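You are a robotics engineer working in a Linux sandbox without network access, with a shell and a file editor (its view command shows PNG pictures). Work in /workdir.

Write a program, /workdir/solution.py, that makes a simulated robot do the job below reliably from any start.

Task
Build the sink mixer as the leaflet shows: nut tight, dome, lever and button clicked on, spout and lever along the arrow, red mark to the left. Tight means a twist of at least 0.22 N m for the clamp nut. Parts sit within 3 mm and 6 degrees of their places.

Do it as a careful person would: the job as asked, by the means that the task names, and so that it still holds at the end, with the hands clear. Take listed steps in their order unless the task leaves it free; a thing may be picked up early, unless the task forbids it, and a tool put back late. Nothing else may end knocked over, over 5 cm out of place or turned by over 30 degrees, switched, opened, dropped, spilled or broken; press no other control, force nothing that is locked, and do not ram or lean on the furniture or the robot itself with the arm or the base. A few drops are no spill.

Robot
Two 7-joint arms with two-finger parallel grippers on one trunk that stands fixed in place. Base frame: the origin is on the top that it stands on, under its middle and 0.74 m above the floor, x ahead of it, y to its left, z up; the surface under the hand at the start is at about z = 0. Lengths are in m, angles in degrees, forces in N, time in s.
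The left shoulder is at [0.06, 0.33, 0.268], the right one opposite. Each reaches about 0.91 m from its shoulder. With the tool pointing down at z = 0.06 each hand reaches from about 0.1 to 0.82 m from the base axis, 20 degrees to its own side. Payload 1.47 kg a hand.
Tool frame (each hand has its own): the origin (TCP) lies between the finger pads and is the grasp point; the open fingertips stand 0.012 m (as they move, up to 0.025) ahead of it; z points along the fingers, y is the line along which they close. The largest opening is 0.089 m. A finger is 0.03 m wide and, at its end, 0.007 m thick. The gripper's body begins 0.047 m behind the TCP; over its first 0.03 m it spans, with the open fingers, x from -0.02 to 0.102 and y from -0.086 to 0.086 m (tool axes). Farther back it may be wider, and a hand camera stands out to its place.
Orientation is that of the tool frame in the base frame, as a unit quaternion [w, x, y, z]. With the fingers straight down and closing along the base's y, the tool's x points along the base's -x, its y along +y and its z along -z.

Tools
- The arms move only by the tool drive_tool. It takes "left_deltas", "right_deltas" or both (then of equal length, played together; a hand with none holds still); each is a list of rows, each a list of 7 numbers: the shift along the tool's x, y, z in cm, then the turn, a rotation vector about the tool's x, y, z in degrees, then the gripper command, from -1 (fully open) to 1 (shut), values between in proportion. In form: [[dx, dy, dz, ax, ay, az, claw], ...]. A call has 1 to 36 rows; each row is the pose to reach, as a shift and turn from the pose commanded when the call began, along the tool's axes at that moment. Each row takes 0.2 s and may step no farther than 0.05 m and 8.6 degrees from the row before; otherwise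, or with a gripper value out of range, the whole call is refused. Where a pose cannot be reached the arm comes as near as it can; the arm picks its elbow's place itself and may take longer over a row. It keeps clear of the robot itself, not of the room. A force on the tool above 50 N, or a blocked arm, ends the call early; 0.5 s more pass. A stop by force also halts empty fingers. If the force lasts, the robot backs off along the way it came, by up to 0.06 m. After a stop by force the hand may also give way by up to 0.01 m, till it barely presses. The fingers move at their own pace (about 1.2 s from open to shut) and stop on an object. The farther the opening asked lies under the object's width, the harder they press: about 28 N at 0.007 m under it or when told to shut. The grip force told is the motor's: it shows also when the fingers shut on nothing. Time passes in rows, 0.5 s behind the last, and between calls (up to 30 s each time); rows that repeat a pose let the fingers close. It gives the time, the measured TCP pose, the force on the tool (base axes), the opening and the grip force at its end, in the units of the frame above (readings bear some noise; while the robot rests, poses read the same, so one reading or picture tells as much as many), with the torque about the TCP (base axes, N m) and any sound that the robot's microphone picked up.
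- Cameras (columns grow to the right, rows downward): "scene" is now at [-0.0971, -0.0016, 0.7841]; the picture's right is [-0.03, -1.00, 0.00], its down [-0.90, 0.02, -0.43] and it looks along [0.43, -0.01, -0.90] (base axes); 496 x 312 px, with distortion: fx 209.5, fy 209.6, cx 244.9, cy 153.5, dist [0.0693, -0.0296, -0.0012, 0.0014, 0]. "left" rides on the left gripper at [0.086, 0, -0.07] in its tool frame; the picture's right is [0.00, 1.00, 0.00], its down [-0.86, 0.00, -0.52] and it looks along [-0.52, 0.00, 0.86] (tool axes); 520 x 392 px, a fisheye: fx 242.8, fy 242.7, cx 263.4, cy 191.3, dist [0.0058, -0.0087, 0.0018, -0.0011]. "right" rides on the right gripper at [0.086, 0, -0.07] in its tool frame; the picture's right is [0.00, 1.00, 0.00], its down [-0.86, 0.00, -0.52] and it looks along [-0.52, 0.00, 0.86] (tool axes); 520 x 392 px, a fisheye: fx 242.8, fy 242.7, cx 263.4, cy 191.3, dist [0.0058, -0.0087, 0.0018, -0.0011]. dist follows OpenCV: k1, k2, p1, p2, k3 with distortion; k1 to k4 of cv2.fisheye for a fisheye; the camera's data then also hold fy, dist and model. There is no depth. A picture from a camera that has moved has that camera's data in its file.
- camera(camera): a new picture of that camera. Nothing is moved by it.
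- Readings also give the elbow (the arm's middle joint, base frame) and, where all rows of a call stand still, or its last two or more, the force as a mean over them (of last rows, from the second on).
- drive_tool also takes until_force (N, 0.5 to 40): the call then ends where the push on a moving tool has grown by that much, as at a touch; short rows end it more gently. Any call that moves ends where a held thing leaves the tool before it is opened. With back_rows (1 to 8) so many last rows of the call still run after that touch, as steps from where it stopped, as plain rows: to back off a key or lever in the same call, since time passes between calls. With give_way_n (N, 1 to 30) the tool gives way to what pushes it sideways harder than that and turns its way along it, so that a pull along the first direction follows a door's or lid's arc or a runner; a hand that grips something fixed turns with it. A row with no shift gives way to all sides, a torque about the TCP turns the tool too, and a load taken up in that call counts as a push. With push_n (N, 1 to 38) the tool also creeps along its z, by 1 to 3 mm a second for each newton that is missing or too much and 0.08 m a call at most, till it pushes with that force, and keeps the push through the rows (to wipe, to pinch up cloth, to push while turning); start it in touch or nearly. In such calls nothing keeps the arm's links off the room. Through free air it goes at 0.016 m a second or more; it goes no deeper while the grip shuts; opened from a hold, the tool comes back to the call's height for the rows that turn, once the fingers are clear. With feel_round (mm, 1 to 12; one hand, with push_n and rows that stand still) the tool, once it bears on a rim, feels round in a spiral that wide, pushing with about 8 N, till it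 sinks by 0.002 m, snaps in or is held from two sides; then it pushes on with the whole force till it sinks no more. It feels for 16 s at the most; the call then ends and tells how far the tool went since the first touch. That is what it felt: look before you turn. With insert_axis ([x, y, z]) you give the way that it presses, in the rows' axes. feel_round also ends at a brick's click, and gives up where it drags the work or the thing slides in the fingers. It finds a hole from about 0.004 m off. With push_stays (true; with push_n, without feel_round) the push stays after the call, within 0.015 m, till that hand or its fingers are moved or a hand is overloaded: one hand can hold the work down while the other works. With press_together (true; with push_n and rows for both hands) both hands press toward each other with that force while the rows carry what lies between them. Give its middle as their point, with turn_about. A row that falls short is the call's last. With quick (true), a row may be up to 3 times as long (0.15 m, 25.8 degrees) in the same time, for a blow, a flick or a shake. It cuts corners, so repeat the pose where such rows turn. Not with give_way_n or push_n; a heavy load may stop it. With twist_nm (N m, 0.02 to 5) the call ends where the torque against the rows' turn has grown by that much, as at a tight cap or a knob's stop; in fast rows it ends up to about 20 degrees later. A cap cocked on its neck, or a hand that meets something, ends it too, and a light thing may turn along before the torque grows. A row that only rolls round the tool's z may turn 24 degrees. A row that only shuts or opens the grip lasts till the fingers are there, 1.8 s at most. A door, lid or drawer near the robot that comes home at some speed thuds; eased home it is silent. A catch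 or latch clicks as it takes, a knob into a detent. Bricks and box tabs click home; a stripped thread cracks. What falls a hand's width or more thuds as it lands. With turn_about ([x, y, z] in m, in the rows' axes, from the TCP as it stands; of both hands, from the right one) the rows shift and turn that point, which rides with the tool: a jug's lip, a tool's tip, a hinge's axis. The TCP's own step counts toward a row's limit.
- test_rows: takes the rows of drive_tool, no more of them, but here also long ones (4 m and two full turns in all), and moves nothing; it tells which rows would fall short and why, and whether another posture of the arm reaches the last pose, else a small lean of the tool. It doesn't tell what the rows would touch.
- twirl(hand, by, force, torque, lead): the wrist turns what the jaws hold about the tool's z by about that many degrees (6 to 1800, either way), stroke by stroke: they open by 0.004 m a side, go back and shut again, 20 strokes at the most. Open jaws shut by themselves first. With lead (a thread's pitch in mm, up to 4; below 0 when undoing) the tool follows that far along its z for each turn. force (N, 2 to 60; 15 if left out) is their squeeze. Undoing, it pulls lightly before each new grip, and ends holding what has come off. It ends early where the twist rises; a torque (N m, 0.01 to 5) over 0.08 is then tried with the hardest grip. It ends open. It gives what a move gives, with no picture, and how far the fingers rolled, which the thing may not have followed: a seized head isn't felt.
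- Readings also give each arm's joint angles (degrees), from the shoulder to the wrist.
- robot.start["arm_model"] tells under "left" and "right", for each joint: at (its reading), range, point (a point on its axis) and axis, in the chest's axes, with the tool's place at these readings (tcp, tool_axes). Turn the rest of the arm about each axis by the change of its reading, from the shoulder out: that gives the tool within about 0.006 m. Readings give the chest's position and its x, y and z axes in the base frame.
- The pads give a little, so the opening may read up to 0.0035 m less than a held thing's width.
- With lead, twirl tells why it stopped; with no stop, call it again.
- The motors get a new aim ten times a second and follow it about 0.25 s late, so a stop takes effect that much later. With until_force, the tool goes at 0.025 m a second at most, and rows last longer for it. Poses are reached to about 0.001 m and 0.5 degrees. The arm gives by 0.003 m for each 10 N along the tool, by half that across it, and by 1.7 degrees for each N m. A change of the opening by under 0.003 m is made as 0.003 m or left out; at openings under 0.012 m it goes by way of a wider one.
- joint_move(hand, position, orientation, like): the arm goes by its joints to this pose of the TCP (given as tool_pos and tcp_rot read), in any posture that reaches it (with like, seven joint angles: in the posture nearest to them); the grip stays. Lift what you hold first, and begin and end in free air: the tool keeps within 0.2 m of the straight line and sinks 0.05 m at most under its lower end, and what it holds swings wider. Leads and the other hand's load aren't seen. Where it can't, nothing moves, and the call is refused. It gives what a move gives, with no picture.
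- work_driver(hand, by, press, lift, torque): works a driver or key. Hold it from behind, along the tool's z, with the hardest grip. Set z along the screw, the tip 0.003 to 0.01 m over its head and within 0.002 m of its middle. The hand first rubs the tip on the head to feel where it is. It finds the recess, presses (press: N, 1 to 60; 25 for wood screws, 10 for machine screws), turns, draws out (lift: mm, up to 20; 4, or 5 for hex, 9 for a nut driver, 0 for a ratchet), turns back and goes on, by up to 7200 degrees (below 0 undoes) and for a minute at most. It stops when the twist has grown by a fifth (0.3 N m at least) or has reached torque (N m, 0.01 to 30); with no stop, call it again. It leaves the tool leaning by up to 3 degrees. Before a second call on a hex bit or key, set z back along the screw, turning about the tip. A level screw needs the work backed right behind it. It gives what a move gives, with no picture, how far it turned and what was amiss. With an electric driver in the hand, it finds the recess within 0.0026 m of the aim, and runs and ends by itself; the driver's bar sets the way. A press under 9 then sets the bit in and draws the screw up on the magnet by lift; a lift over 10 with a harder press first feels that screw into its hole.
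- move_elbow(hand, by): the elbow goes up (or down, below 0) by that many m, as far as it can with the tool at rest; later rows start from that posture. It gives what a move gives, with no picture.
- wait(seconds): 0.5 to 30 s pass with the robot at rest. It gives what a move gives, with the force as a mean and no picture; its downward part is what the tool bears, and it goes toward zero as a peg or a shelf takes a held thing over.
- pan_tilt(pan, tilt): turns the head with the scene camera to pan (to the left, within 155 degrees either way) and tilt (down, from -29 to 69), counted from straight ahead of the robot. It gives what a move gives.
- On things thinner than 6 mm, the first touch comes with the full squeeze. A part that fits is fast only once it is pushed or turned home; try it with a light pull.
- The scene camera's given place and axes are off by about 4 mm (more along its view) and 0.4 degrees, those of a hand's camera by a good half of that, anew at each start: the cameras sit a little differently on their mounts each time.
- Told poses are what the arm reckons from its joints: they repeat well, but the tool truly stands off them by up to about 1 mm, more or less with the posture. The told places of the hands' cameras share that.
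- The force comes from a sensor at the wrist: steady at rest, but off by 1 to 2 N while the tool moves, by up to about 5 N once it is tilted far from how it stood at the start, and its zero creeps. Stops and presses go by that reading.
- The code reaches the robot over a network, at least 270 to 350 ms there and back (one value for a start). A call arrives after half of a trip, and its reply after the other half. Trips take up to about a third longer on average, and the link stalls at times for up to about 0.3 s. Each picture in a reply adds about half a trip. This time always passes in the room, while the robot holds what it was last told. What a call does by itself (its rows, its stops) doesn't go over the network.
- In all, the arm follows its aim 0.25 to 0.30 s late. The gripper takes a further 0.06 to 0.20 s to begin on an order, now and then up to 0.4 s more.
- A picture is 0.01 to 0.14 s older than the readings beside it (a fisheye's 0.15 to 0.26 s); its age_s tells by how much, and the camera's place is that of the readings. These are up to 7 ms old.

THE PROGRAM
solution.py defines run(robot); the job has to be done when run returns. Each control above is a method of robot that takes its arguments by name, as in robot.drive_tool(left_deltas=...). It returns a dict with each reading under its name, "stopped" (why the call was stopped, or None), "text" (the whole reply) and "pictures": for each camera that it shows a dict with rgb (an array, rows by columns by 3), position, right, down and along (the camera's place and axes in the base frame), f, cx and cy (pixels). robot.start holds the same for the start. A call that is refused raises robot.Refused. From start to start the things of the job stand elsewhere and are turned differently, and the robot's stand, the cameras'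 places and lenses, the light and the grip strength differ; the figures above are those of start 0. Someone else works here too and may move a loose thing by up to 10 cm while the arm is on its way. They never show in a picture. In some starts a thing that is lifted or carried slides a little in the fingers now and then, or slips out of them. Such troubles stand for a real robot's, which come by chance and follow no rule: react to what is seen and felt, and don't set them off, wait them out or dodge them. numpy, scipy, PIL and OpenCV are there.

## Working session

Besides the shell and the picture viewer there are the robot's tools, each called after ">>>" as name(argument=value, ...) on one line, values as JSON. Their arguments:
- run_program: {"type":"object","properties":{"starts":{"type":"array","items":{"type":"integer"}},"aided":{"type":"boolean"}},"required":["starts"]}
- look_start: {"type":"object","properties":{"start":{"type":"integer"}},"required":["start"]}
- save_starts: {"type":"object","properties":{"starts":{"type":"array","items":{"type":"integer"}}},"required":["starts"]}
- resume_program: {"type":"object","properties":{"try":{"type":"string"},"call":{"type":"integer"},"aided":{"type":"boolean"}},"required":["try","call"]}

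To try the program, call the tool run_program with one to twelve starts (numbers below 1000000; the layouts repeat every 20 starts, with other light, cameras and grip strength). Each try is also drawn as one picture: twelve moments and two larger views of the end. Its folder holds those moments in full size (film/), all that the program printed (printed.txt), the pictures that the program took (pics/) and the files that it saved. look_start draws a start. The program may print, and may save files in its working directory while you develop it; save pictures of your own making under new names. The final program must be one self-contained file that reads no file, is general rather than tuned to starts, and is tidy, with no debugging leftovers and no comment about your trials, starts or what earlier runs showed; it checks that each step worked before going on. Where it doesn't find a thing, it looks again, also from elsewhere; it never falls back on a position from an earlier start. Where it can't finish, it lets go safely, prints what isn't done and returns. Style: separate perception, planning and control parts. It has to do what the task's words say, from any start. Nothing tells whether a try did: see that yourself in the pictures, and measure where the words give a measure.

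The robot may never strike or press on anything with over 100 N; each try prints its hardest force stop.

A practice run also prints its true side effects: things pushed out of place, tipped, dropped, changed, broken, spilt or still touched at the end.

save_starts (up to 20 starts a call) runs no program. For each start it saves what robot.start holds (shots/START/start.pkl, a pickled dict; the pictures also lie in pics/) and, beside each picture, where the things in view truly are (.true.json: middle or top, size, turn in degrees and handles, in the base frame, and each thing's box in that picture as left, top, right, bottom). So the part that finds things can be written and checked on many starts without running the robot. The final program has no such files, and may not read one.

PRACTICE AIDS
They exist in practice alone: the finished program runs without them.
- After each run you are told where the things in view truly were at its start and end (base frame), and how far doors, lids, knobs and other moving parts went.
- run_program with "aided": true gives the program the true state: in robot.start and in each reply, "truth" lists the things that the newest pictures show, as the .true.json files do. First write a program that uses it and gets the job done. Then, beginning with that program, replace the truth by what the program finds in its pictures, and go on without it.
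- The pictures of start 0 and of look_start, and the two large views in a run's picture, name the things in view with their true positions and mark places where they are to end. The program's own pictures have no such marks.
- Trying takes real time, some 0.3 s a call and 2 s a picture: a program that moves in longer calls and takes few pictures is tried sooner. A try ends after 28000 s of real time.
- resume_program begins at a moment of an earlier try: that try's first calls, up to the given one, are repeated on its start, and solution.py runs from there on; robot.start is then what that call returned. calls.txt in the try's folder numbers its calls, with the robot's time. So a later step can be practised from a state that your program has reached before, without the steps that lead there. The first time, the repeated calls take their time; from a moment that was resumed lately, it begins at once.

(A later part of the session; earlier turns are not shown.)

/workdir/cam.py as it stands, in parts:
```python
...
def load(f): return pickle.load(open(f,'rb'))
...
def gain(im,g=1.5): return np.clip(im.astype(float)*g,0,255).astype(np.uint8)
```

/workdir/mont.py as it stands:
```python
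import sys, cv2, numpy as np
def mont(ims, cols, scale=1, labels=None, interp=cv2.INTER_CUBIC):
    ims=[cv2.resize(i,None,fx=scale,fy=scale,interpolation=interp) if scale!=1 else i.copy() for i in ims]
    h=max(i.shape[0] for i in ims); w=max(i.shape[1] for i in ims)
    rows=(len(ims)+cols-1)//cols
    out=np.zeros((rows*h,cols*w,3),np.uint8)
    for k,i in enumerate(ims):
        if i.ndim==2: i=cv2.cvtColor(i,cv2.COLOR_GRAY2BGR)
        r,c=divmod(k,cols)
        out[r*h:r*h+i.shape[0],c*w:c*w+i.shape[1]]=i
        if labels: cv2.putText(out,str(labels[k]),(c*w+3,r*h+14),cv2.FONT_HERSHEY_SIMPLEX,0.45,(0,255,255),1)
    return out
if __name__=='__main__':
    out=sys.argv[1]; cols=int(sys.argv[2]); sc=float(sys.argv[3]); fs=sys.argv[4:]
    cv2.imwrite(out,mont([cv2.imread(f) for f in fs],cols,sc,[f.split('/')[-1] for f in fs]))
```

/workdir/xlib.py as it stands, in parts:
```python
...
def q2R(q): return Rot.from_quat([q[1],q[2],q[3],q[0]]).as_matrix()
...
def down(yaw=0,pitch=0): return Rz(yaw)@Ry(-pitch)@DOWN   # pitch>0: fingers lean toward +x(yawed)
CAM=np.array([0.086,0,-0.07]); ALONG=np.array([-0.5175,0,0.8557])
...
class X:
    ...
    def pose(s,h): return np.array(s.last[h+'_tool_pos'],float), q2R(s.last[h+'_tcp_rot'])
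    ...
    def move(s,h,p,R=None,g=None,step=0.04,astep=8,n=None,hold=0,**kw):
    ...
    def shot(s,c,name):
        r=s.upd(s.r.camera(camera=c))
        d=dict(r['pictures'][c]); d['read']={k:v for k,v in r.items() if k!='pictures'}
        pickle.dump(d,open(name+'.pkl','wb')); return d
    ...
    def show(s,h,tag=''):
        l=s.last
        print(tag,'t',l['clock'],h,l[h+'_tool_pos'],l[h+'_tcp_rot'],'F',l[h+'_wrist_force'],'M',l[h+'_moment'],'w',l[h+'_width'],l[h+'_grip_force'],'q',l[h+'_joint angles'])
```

View /workdir/v/m.png

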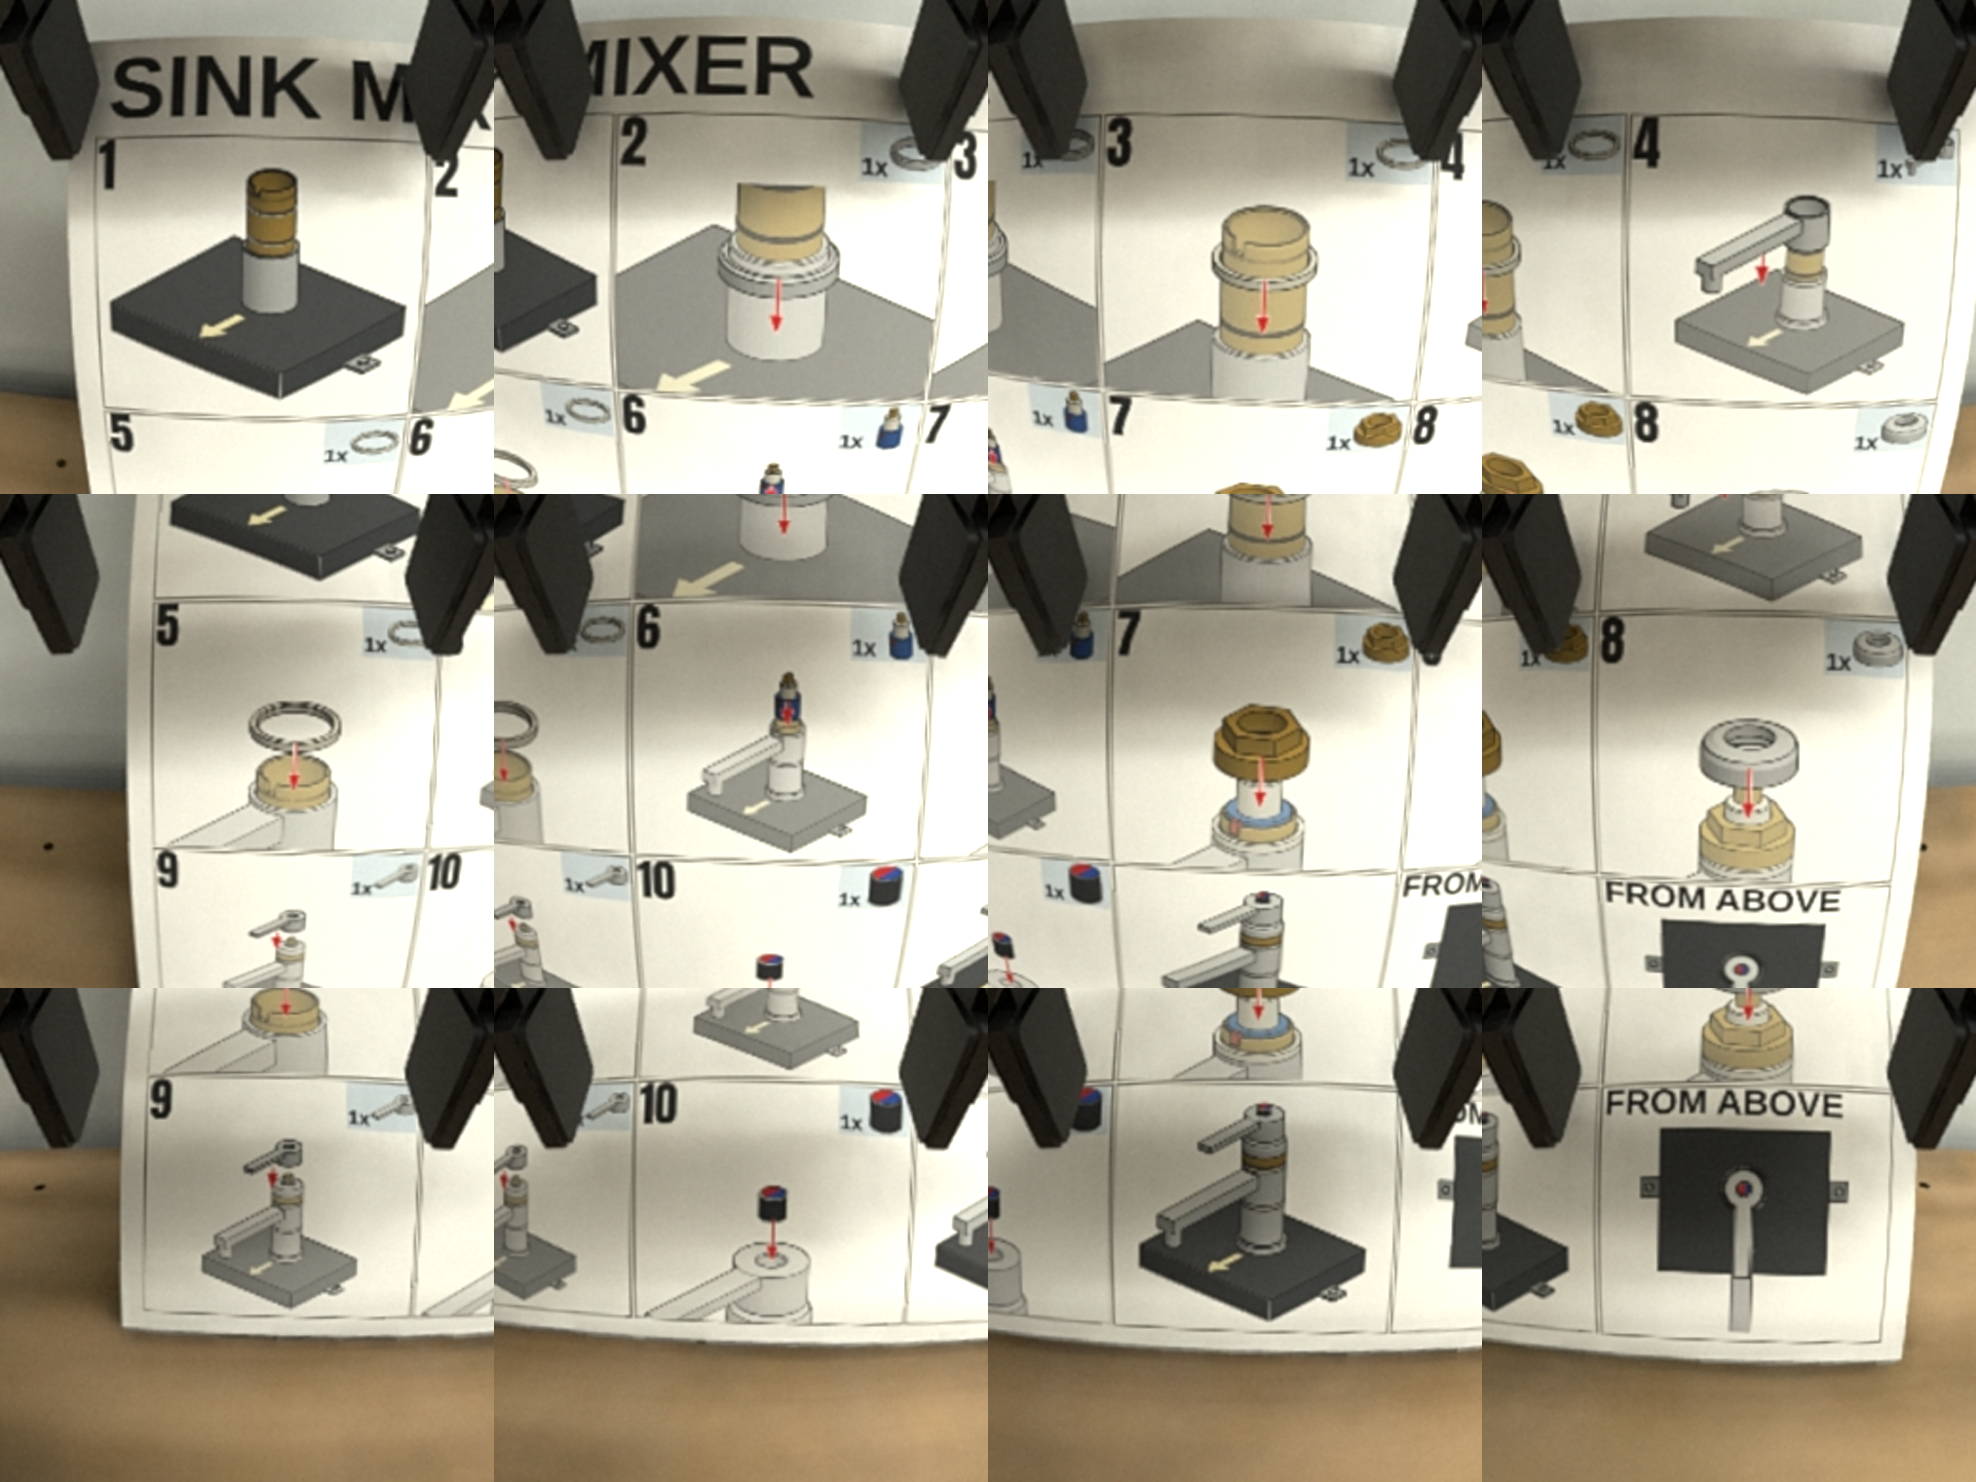

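View /workdir/v/m2.png

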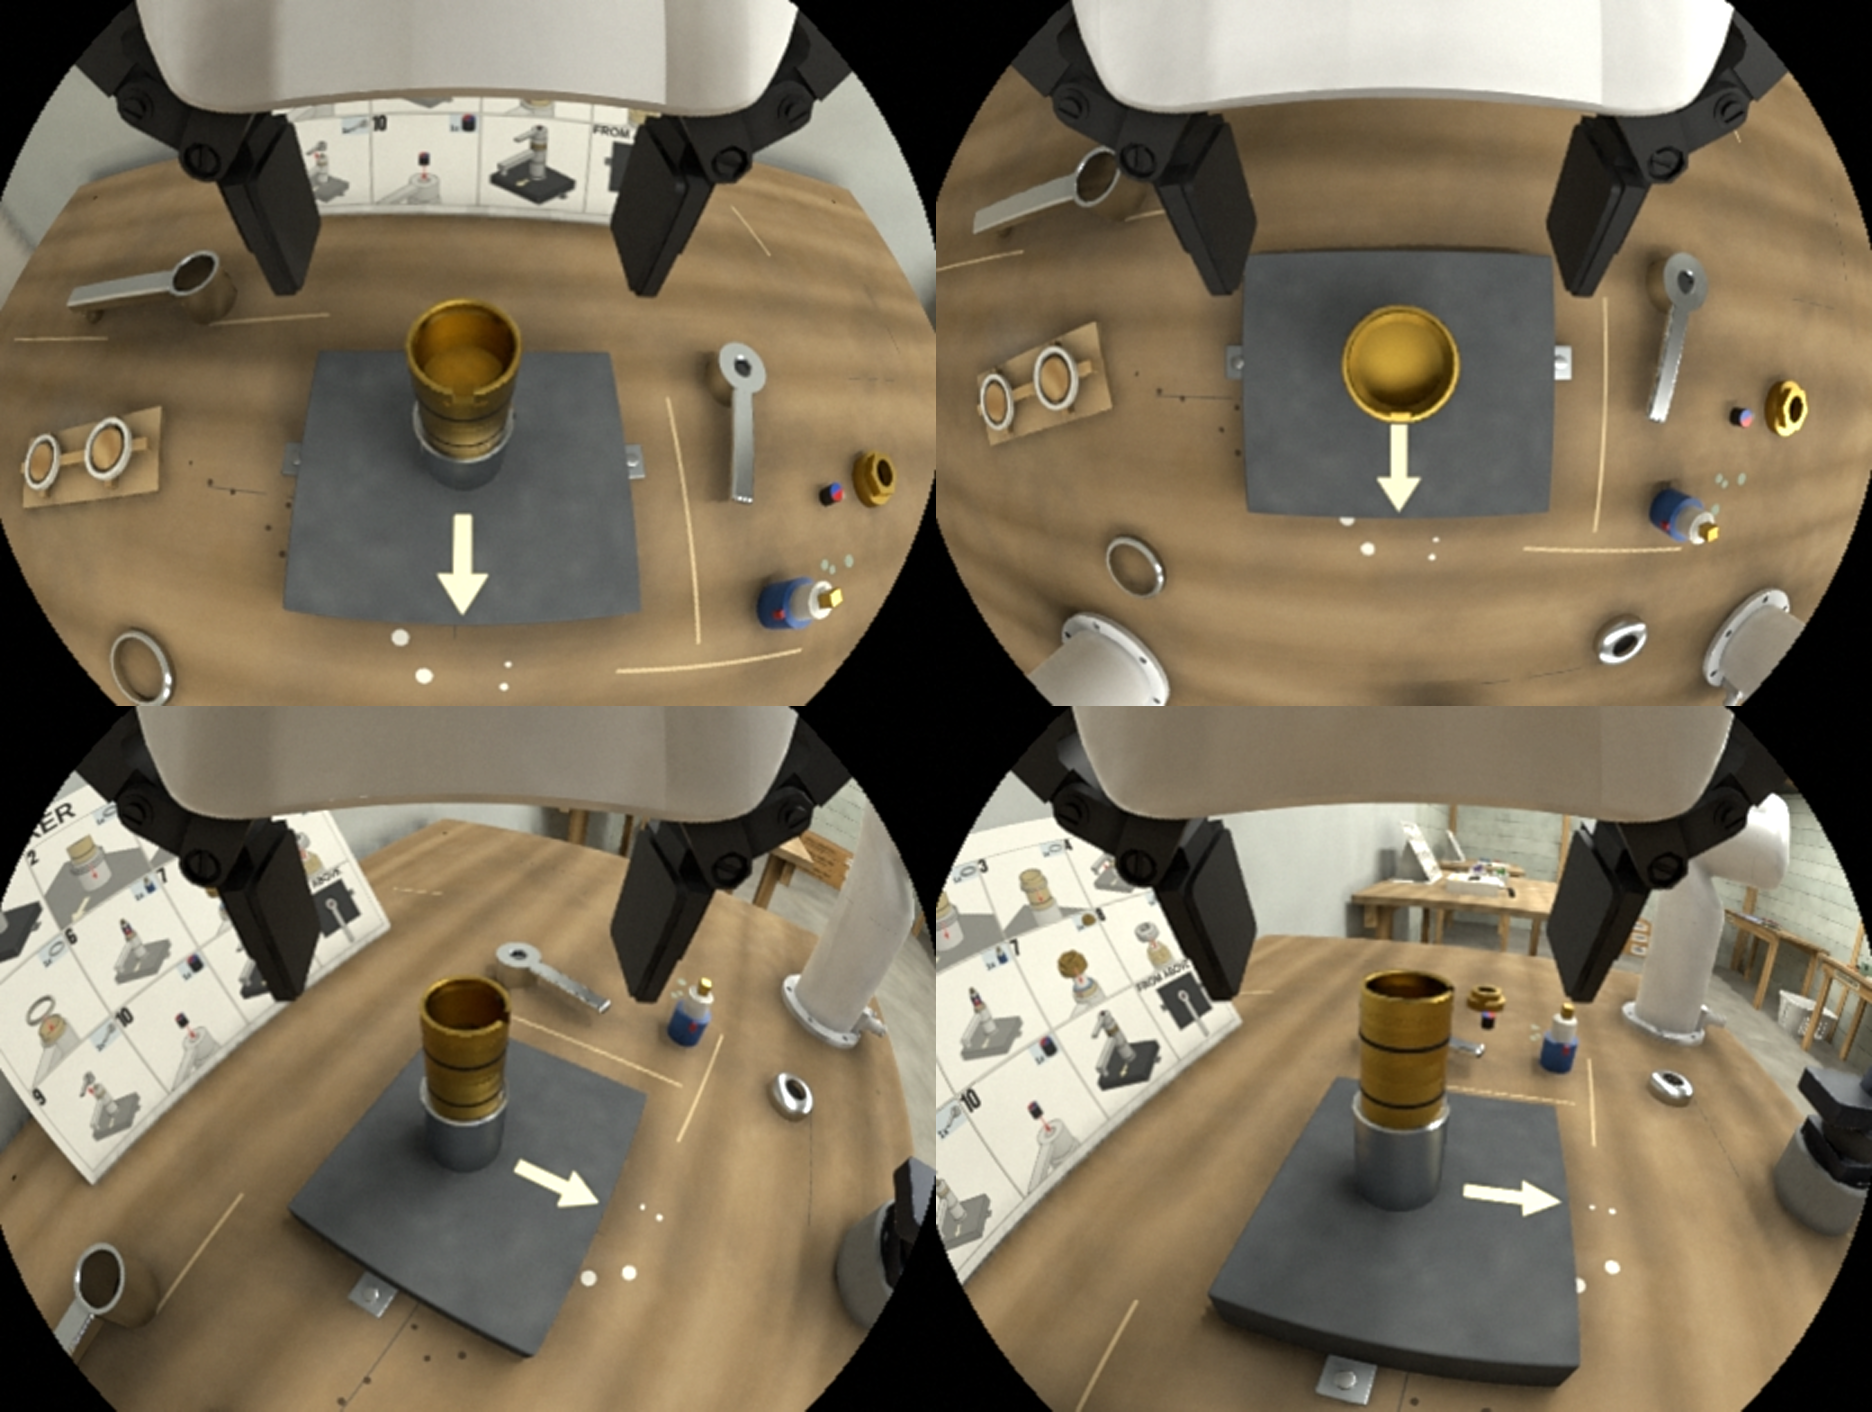

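```bash
cd /workdir; cat > solution.py <<'E'
import sys; sys.path.insert(0,'/workdir')
from xlib import *
def run(robot):
    x=X(robot)
    T={t['name']:t for t in robot.start['truth']}
    def views(h,name,c,vs):
        for k,(yaw,pitch,dist) in enumerate(vs):
            R=down(yaw,pitch)
            p=np.array(c)-R@(CAM+ALONG*dist)
            p0,_=x.pose(h)
            if k==0:
                x.move(h,[p0[0],p0[1],0.22]); x.move(h,[p[0],p[1],0.22],R)
            x.move(h,p,R)
            x.shot(h,f'{name}{k}'); x.show(h,name)
    V=[(0,-31,0.14),(0,0,0.14),(0,25,0.16)]
    x.move('right',[0.42,-0.3,0.3],down(0))
    views('left','rest',[0.335,0.367,0.021],[(0,-31,0.15),(0,0,0.15),(0,30,0.18),(60,30,0.2)])
    views('left','slip',[0.347,0.323,0.021],[(15,-31,0.14),(15,0,0.135)])
    views('left','spout',[0.495,0.277,0.042],[(0,-31,0.14),(0,0,0.14),(0,25,0.16),(60,10,0.16)])
    views('left','spoutb',[0.495,0.35,0.025],[(0,35,0.2)])
    views('left','base',[0.189,0.269,0.005],[(90,-31,0.14),(90,0,0.14),(90,25,0.17)])
    x.move('left',[0.35,0.3,0.3],down(0))
    views('right','lever',[0.41,-0.14,0.027],V)
    views('right','nut',[0.318,-0.307,0.022],V)
    views('right','button',[0.314,-0.24,0.016],[(0,-31,0.14),(0,0,0.135),(20,20,0.15)])
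    views('right','cart',[0.241,-0.167,0.05],[(0,-31,0.16),(0,0,0.16),(0,30,0.15),(60,30,0.15)])
    views('right','dome',[0.119,-0.143,0.016],[(90,-31,0.14),(90,0,0.14),(90,20,0.15)])
E
```

```text
(no output)
```

>>> run_program(starts=[0], aided=true)

```text
start 0: the program ran to its end; ended at 119 s after 82 calls; force stops 0; side effects: none; picture: runs/004_start0/film.png
truly, at the start (base frame, m): base ring middle [0.189, 0.269, 0.005], turned 114.0 degrees; slip ring middle [0.324, 0.41, 0.021], turned -75.0 degrees; swivel spout middle [0.495, 0.35, 0.021], turned -177.0 degrees; slip ring middle [0.347, 0.323, 0.021], turned -75.0 degrees; tap cartridge middle [0.241, -0.167, 0.033], turned -170.0 degrees; clamp nut middle [0.318, -0.307, 0.011], turned -8.0 degrees; dome cover middle [0.119, -0.143, 0.008], turned -8.0 degrees; tap lever middle [0.379, -0.15, 0.014], turned -106.0 degrees; index button middle [0.314, -0.24, 0.008], turned 18.0 degrees; mixer leaflet middle [0.662, 0.045, 0.133], turned -91.0 degrees; ring rest middle [0.335, 0.367, 0.012], turned -75.0 degrees
truly, at the end (base frame, m): base ring middle [0.189, 0.269, 0.005], turned 114.0 degrees; slip ring middle [0.324, 0.41, 0.021], turned -75.0 degrees; swivel spout middle [0.564, 0.404, 0.021], turned 175.0 degrees; slip ring middle [0.347, 0.323, 0.021], turned -75.0 degrees; tap cartridge middle [0.241, -0.167, 0.033], turned -170.0 degrees; dome cover middle [0.119, -0.143, 0.008], turned -8.0 degrees; tap lever middle [0.379, -0.15, 0.014], turned -106.0 degrees; index button middle [0.314, -0.24, 0.008], turned 18.0 degrees; ring rest middle [0.335, 0.367, 0.012], turned -75.0 degrees
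 [0.3843, -0.1403, 0.0886] [0.218, 0.001, 0.976, 0.001] F [-0.1, 0.2, -0.3] M [-0.03, -0.03, -0.02] w 0.0887 0.0 q [80.6, -15.1, -52.4, 157.8, -72.4, 24.0, -87.1]
nut t 78.4 right [0.3546, -0.3073, 0.0569] [-0.27, 0.0, 0.963, -0.001] F [-0.2, 0.0, -0.4] M [0.01, 0.02, -0.01] w 0.0887 0.1 q [107.4, -43.6, -101.8, 133.5, -35.8, 77.4, -144.6]
nut t 80.7 right [0.3316, -0.3067, 0.0717] [0.003, 0.0, 1.0, -0.002] F [0.0, 0.0, -0.4] M [-0.01, 0.0, -0.01] w 0.0887 0.0 q [64.4, -46.1, -68.4, 163.5, -56.5, 53.8, -134.5]
nut t 82.7 right [0.3066, -0.3073, 0.0801] [0.144, 0.0, 0.99, 0.0] F [0.1, 0.1, -0.4] M [-0.01, -0.01, -0.01] w 0.0887 0.0 q [40.0, -60.9, -58.2, 180.4, -72.6, 48.9, -131.4]
button t 89.1 right [0.3514, -0.2406, 0.0508] [-0.267, 0.001, 0.964, 0.0] F [-0.1, 0.0, -0.2] M [0.0, 0.01, -0.01] w 0.0887 0.1 q [125.8, -29.2, -112.7, 134.6, -19.4, 66.6, -149.2]
button t 91.3 right [0.3309, -0.2389, 0.0624] [0.003, -0.001, 1.0, 0.0] F [0.0, -0.1, -0.6] M [0.01, 0.01, -0.01] w 0.0887 0.1 q [68.4, -26.5, -57.5, 163.7, -38.3, 37.4, -134.2]
button t 94.0 right [0.3018, -0.2441, 0.0731] [0.172, -0.17, 0.97, 0.03] F [-0.3, -0.3, -0.6] M [0.04, -0.06, -0.01] w 0.0887 0.1 q [52.8, -57.6, -64.4, 180.9, -81.7, 41.5, -135.1]
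cart t 100.5 right [0.2778, -0.1679, 0.1055] [-0.27, -0.001, 0.963, -0.002] F [0.0, -0.2, 0.0] M [0.01, 0.0, -0.02] w 0.0887 0.1 q [110.7, -31.6, -83.3, 142.8, -14.5, 70.0, -135.5]
cart t 102.6 right [0.2446, -0.1662, 0.1175] [0.005, 0.001, 1.0, 0.003] F [-0.2, -0.2, -0.4] M [0.02, -0.03, -0.01] w 0.0887 0.1 q [78.7, -47.7, -41.5, 167.5, -36.0, 57.1, -110.8]
cart t 105.0 right [0.2189, -0.1662, 0.1044] [0.256, 0.0, 0.967, 0.002] F [0.0, 0.8, 0.0] M [-0.08, -0.01, -0.06] w 0.0887 0.0 q [115.7, -85.5, -54.6, 181.2, -81.3, 97.9, -64.0]
cart t 106.6 right [0.2188, -0.1669, 0.1041] [0.256, -0.006, 0.967, 0.0] F [-0.1, 0.0, -0.3] M [0.0, -0.03, -0.01] w 0.0887 0.1 q [120.5, -92.5, -58.2, 181.0, -84.5, 106.6, -63.7]
dome t 114.2 right [0.1193, -0.1065, 0.0512] [-0.191, -0.68, 0.682, -0.192] F [0.0, -0.1, -0.1] M [0.03, 0.0, -0.01] w 0.0887 0.1 q [170.5, -73.6, -89.0, 143.6, -58.1, 100.7, -137.1]
dome t 116.6 right [0.1192, -0.1291, 0.066] [-0.001, 0.707, -0.707, -0.004] F [-0.1, 0.1, 0.0] M [-0.02, -0.02, 0.0] w 0.0887 0.0 q [130.1, -88.8, -74.8, 173.0, -74.8, 90.2, -146.7]
dome t 118.4 right [0.1191, -0.1387, 0.0692] [-0.046, 0.706, -0.706, -0.046] F [0.0, -0.3, -0.3] M [0.06, -0.01, -0.02] w 0.0887 0.1 q [114.9, -103.1, -78.0, 181.0, -81.0, 96.1, -154.6]
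```

```bash
cd /workdir; cat runs/004_start0/printed.txt | cut -c1-200 | head -20; python3 - <<'E'
from cam import *
from mont import mont
import glob
def crop(f,s=200):
    c=load(f); return gain(cv2.resize(c['rgb'][191-s//2:191+s//2,263-s//2:263+s//2][::-1,::-1,::-1],(400,400),interpolation=cv2.INTER_CUBIC),1.3)
ims=[];lab=[]
for n,s in [('rest',300),('slip',150),('spout',260),('spoutb',330),('base',150)]:
    for f in sorted(glob.glob(f'runs/004_start0/{n}?.pkl')):
        ims.append(crop(f,s)); lab.append(f.split('/')[-1])
cv2.imwrite('v/m.png',mont(ims,5,1,lab))
ims=[];lab=[]
for n,s in [('lever',200),('nut',130),('button',70),('cart',150),('dome',130)]:
    for f in sorted(glob.glob(f'runs/004_start0/{n}?.pkl')):
        ims.append(crop(f,s)); lab.append(f.split('/')[-1])
cv2.imwrite('v/m2.png',mont(ims,4,1,lab))
E
```

```text
rest t 8.1 left [0.3736, 0.3665, 0.0665] [-0.266, 0.0, 0.964, 0.0] F [-0.3, -0.1, 0.9] M [0.01, -0.11, 0.0] w 0.0887 0.0 q [106.3, -33.7, -108.2, 130.0, -30.5, 76.3, -158.5]
rest t 10.3 left [0.3428, 0.3664, 0.0797] [0.003, 0.001, 1.0, -0.001] F [-0.5, -0.2, 0.2] M [0.04, -0.06, 0.01] w 0.0887 0.1 q [51.5, -41.5, -66.1, 161.4, -50.9, 51.1, -150.5]
rest t 12.3 left [0.3115, 0.3676, 0.0857] [0.152, -0.001, 0.988, -0.002] F [-0.3, 0.3, 0.3] M [-0.03, -0.03, -0.02] w 0.0887 0.2 q [22.8, -60.2, -59.5, 179.9, -68.7, 44.4, -151.5]
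rest t 16.1 left [0.302, 0.3094, 0.0995] [0.225, -0.484, 0.835, 0.132] F [0.2, 0.7, 0.2] M [-0.11, 0.03, -0.03] w 0.0887 0.0 q [87.9, -66.1, -59.6, 169.9, -75.6, 95.0, -38.7]
slip t 23.3 left [0.3824, 0.3323, 0.0564] [-0.265, -0.123, 0.956, -0.034] F [-0.4, -0.1, 0.8] M [0.03, -0.1, 0.01] w 0.0887 0.0 q [100.6, -96.6, -84.8, 124.1, -64.0, 112.5, -113.4]
slip t 25.6 left [0.3629, 0.3276, 0.0666] [-0.001, -0.133, 0.991, -0.001] F [-0.4, 0.1, 0.1] M [-0.01, -0.06, 0.0] w 0.0887 0.1 q [81.6, -94.7, -80.0, 154.3, -82.9, 98.6, -108.7]
spout t 31.4 left [0.5334, 0.2777, 0.0773] [-0.264, -0.002, 0.965, 0.0] F [0.1, 0.4, 0.7] M [-0.04, -0.04, 0.03] w 0.0887 0.0 q [135.3, -82.7, -90.2, 85.5, -61.5, 113.0, -134.6]
spout t 33.6 left [0.5082, 0.2774, 0.0919] [0.0, 0.004, 1.0, 0.001] F [-0.3, 0.2, 0.2] M [-0.02, -0.05, 0.0] w 0.0887 0.1 q [111.1, -83.5, -82.0, 124.5, -80.1, 92.9, -124.0]
spout t 35.9 left [0.4691, 0.2761, 0.1052] [0.218, -0.001, 0.976, 0.0] F [-1.0, 0.4, 0.8] M [-0.06, -0.07, -0.03] w 0.0887 0.1 q [91.4, -86.8, -80.5, 152.5, -103.0, 80.7, -114.0]
spout t 39.0 left [0.4912, 0.2698, 0.1076] [0.074, -0.5, 0.862, 0.046] F [-0.2, -0.2, 1.0] M [0.0, -0.01, 0.0] w 0.0887 0.1 q [113.1, -80.7, -79.0, 129.9, -84.0, 98.2, -56.3]
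spoutb t 45.6 left [0.4224, 0.3501, 0.0978] [0.3, -0.001, 0.954, -0.001] F [-0.5, 0.4, 0.6] M [-0.03, -0.01, -0.03] w 0.0887 0.1 q [58.5, -95.6, -89.5, 168.7, -116.8, 72.0, -129.7]
base t 53.4 left [0.2121, 0.3104, 0.1594] [-0.14, -0.634, 0.74, -0.179] F [-0.5, -0.1, 0.8] M [0.06, -0.05, 0.04] w 0.0887 0.1 q [1.5, -77.8, -33.8, 176.2, -6.9, 81.1, -103.7]
base t 55.1 left [0.2121, 0.3104, 0.1598] [-0.139, -0.633, 0.741, -0.177] F [-0.4, 0.0, 0.7] M [0.05, -0.05, 0.03] w 0.0887 0.0 q [1.6, -77.8, -33.7, 176.2, -6.9, 81.2, -103.6]
base t 56.7 left [0.2121, 0.3104, 0.1599] [-0.139, -0.633, 0.741, -0.177] F [-0.4, 0.0, 0.8] M [0.05, -0.05, 0.03] w 0.0887 0.0 q [1.6, -77.8, -33.7, 176.2, -6.9, 81.2, -103.6]
lever t 66.1 right [0.4467, -0.1399, 0.0624] [-0.27, -0.001, 0.963, 0.0] F [-0.3, -0.1, -0.4] M [0.03, -0.01, -0.03] w 0.0887 0.0 q [152.1, -46.4, -122.0, 105.7, -23.2, 78.2, -138.6]
lever t 68.4 right [0.4238, -0.1403, 0.077] [0.001, 0.0, 1.0, -0.003] F [-0.3, 0.2, -0.4] M [-0.03, -0.04, -0.02] w 0.0887 0.1 q [130.0, -18.5, -103.1, 139.1, -29.1, 40.4, -130.9]
lever t 70.7 right [0.3843, -0.1403, 0.0886] [0.218, 0.001, 0.976, 0.001] F [-0.1, 0.2, -0.3] M [-0.03, -0.03, -0.02] w 0.0887 0.0 q [80.6, -15.1, -52.4, 157.8, -72.4, 24.0, -87.1]
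nut t 78.4 right [0.3546, -0.3073, 0.0569] [-0.27, 0.0, 0.963, -0.001] F [-0.2, 0.0, -0.4] M [0.01, 0.02, -0.01] w 0.0887 0.1 q [107.4, -43.6, -101.8, 133.5, -35.8, 77.4, -144.6]
nut t 80.7 right [0.3316, -0.3067, 0.0717] [0.003, 0.0, 1.0, -0.002] F [0.0, 0.0, -0.4] M [-0.01, 0.0, -0.01] w 0.0887 0.0 q [64.4, -46.1, -68.4, 163.5, -56.5, 53.8, -134.5]
nut t 82.7 right [0.3066, -0.3073, 0.0801] [0.144, 0.0, 0.99, 0.0] F [0.1, 0.1, -0.4] M [-0.01, -0.01, -0.01] w 0.0887 0.0 q [40.0, -60.9, -58.2, 180.4, -72.6, 48.9, -131.4]
```

View /workdir/v/m.png

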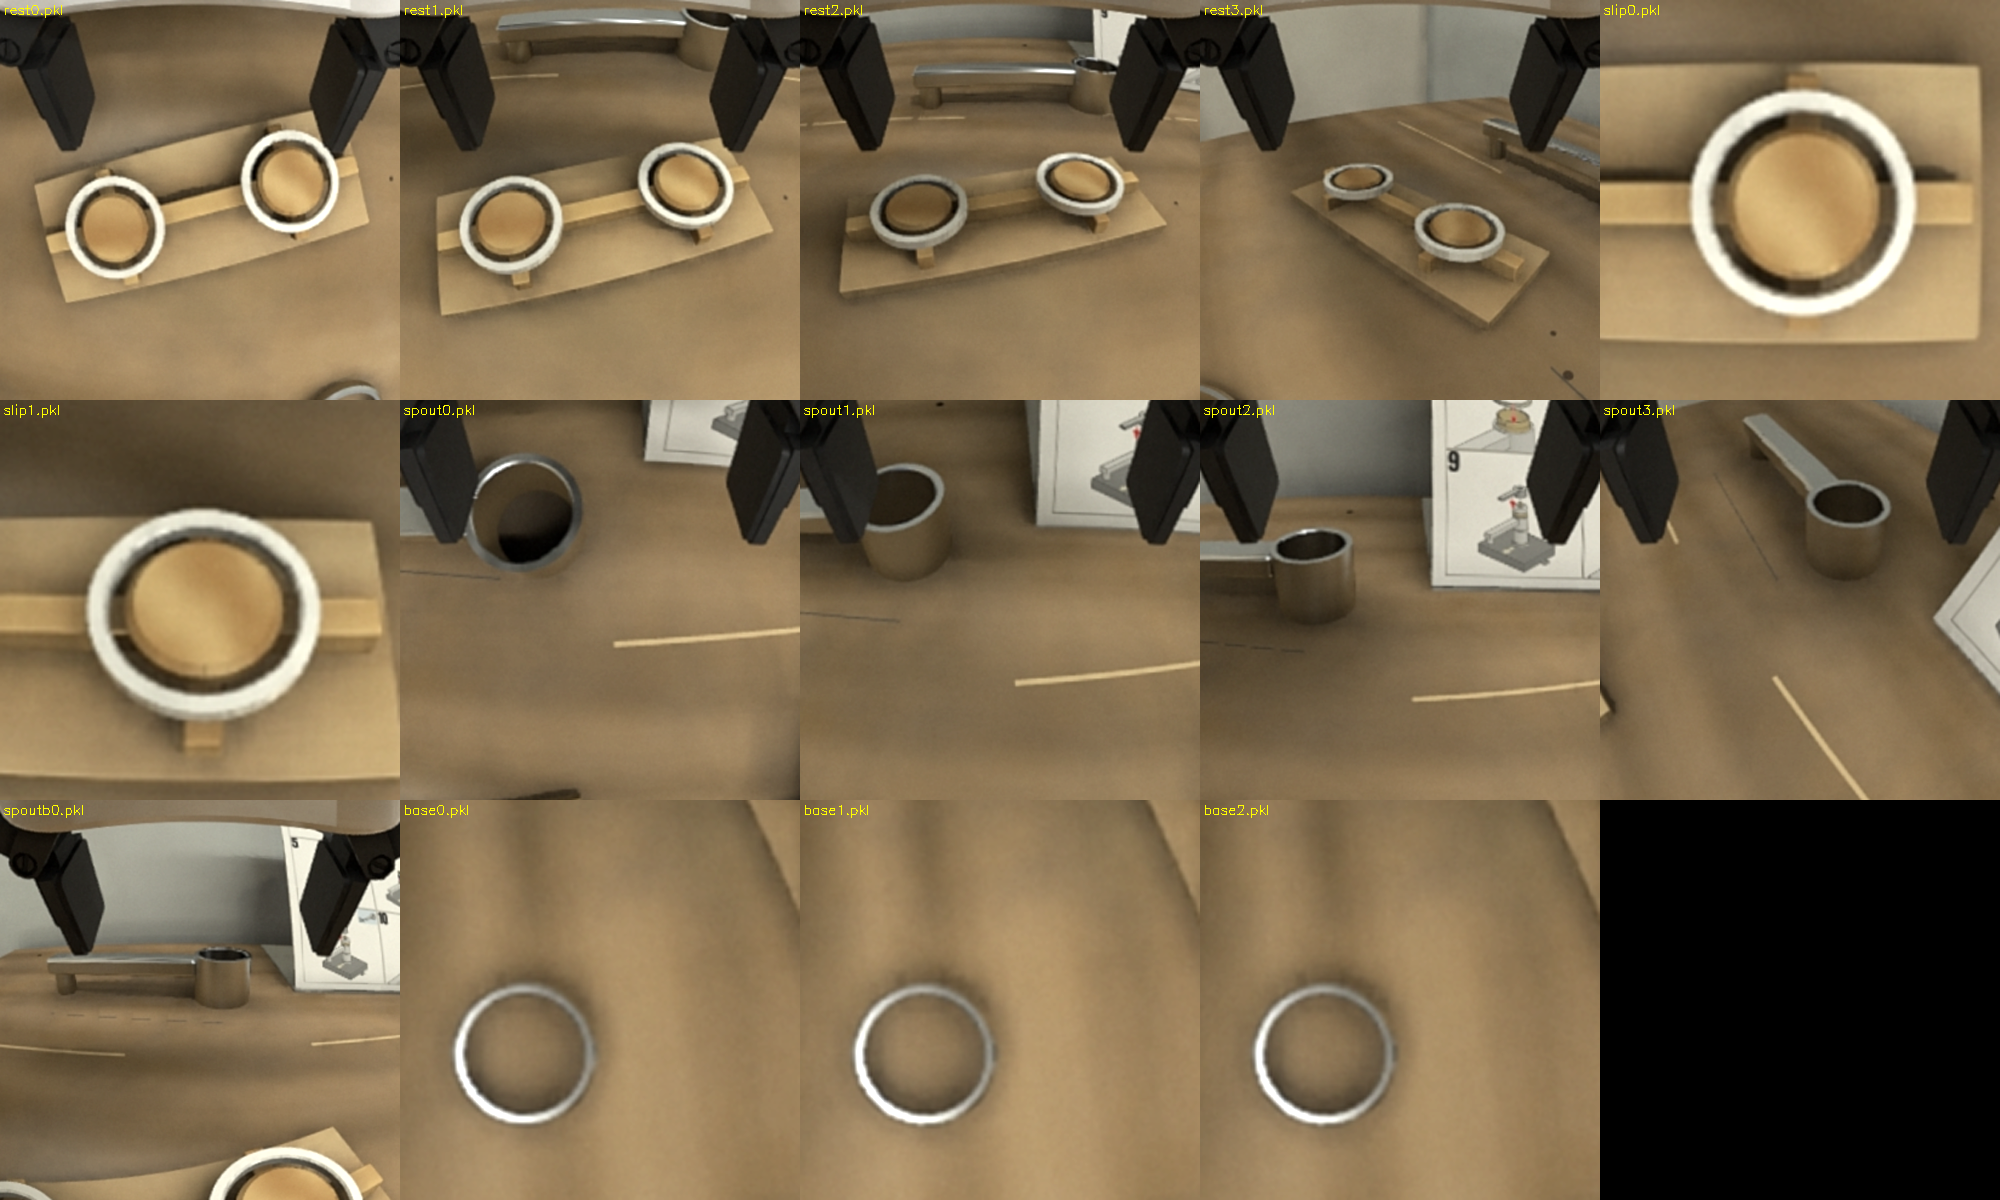

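View /workdir/v/m2.png

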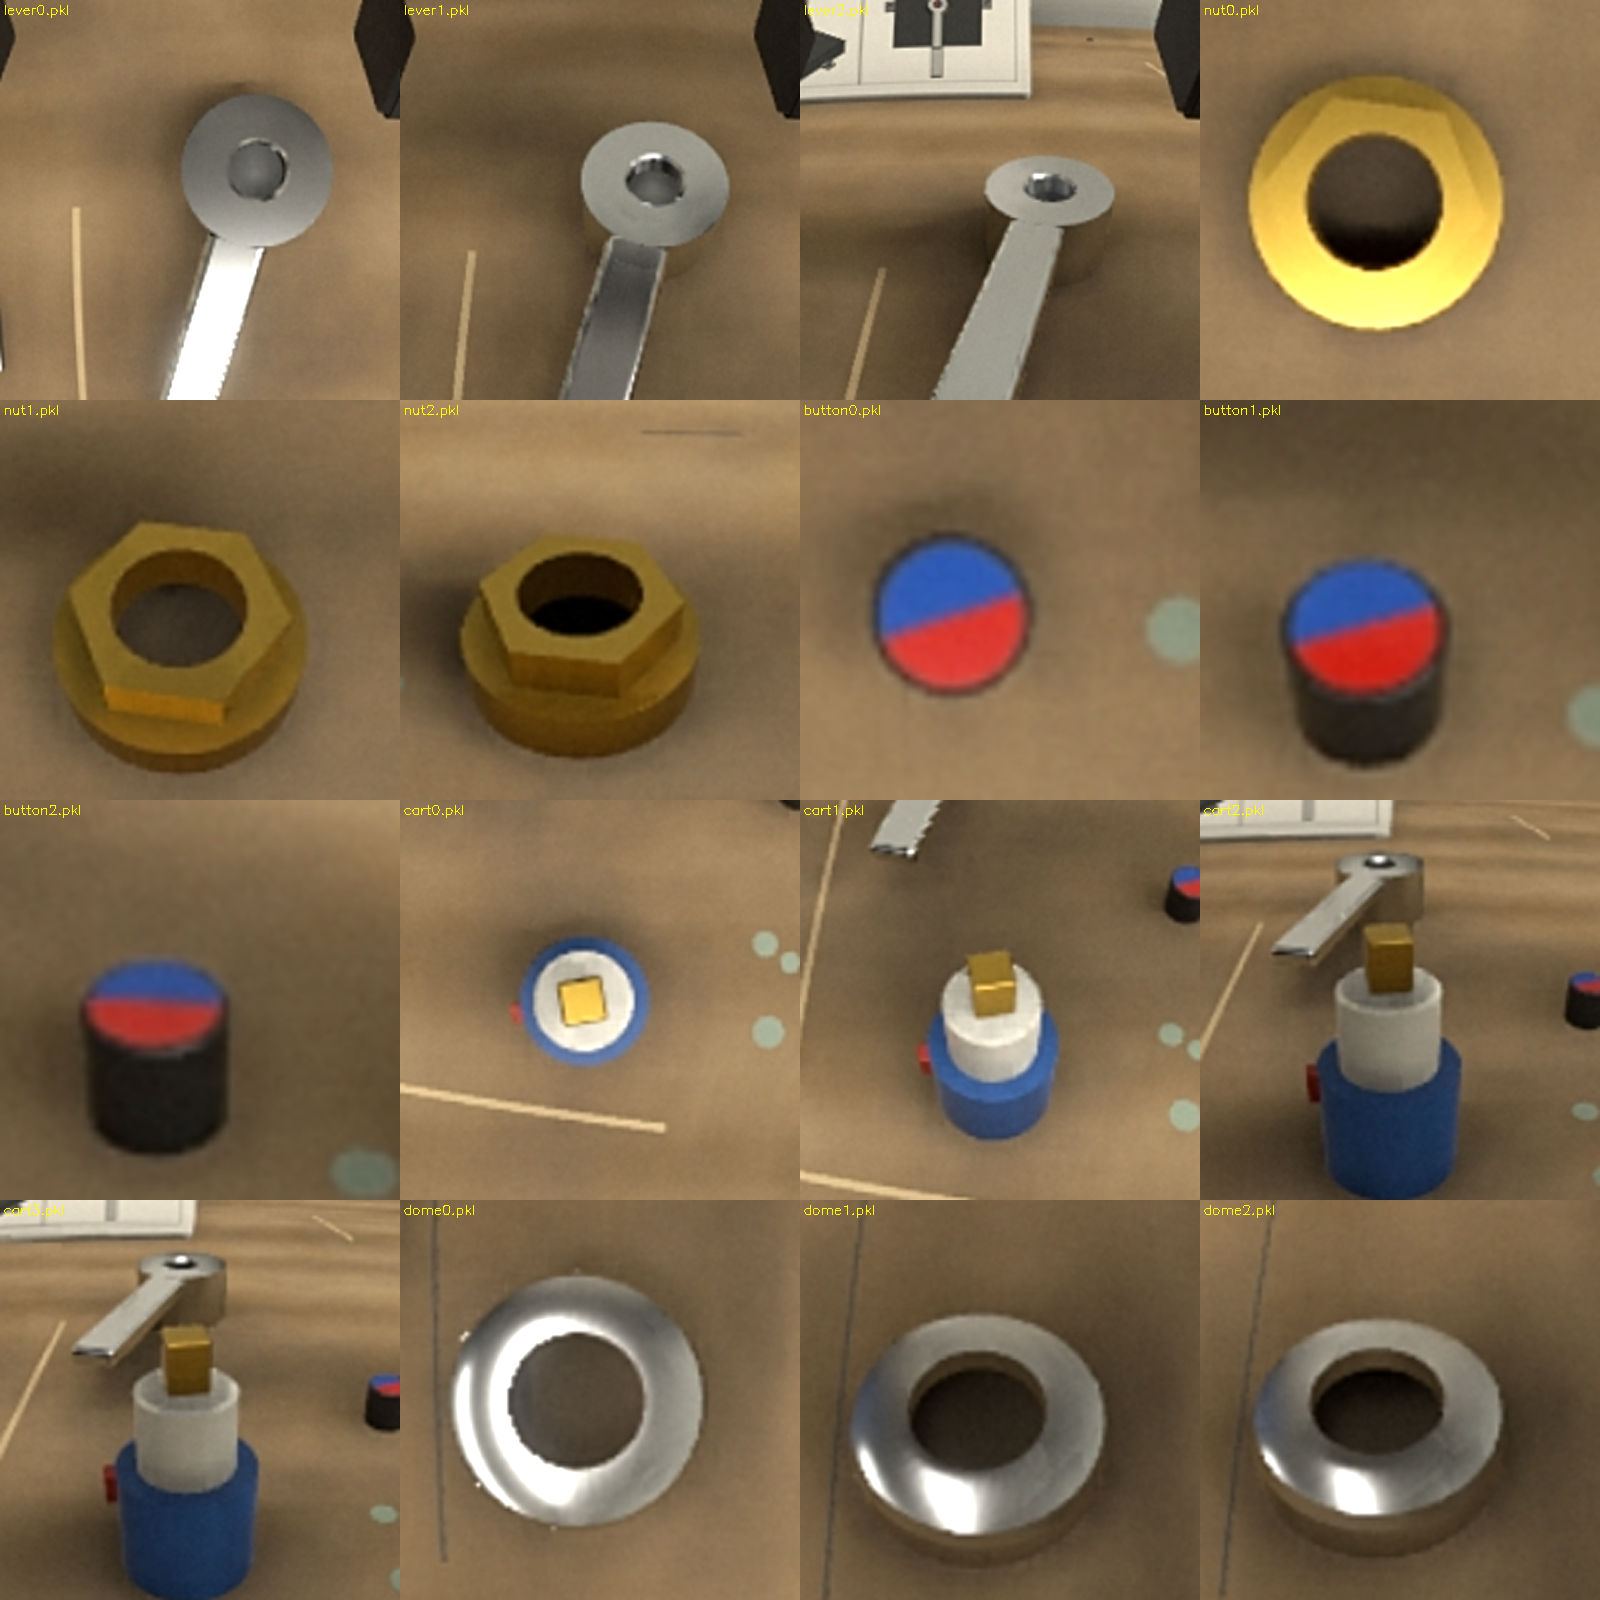

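```bash
cd /workdir; cat > kin0.py <<'E'
import numpy as np, pickle, glob
from xlib import *
def fk(m,q):
    R=np.eye(3); t=np.zeros(3); pts=[]
    for a,p,q0,qi in zip(m['axis'],m['point'],m['at'],q):
        a=np.array(a); p=np.array(p)
        pts.append(R@p+t)
        Ri=Rot.from_rotvec(a/np.linalg.norm(a)*np.radians(qi-q0)).as_matrix()
        t=t+R@(p-Ri@p); R=R@Ri
    return R@np.array(m['tcp'])+t, R@np.array(m['tool_axes']).T, pts
if __name__=='__main__':
    st=pickle.load(open('shots/0/start.pkl','rb'))
    for f in sorted(glob.glob('runs/004_start0/*.pkl'))[::3]:
        r=pickle.load(open(f,'rb'))['read']
        for h in ['left','right']:
            p,R,pts=fk(st['arm_model'][h],r[h+'_joint angles'])
            print(h,np.round((p+[0,0,0.268]-r[h+'_tool_pos'])*1000,1),np.round(Rot.from_matrix(R.T@q2R(r[h+'_tcp_rot'])).as_rotvec(degrees=True),2),end=' | ')
        print()
    for h in ['left','right']:
        p,R,pts=fk(st['arm_model'][h],[0]*7); print(h,np.round(p,4),np.round(R,3),np.round(pts,4))
    for s in range(20):
        st=pickle.load(open(f'shots/{s}/start.pkl','rb'))
        print(s,st['left_joint angles'],st['right_joint angles'],st['left_tcp_rot'],st['right_tcp_rot'],np.round(fk(st['arm_model']['left'],[0]*7)[0],4))
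E
python3 kin0.py
python3 - <<'E'
from cam import *
from mont import mont
ims=[]
for s in range(20):
    d=load(f'shots/{s}/start.pkl')
    ims.append(d['pictures']['left']['rgb'][200:,:,::-1])
cv2.imwrite('v/m.png',mont(ims,4,0.9,list(range(20))))
E
```

```text
Traceback (most recent call last):
  File "/workdir/kin0.py", line 16, in <module>
    p,R,pts=fk(st['arm_model'][h],r[h+'_joint angles'])
                                  ~^^^^^^^^^^^^^^^^^^^
KeyError: 'left_joint angles'
```

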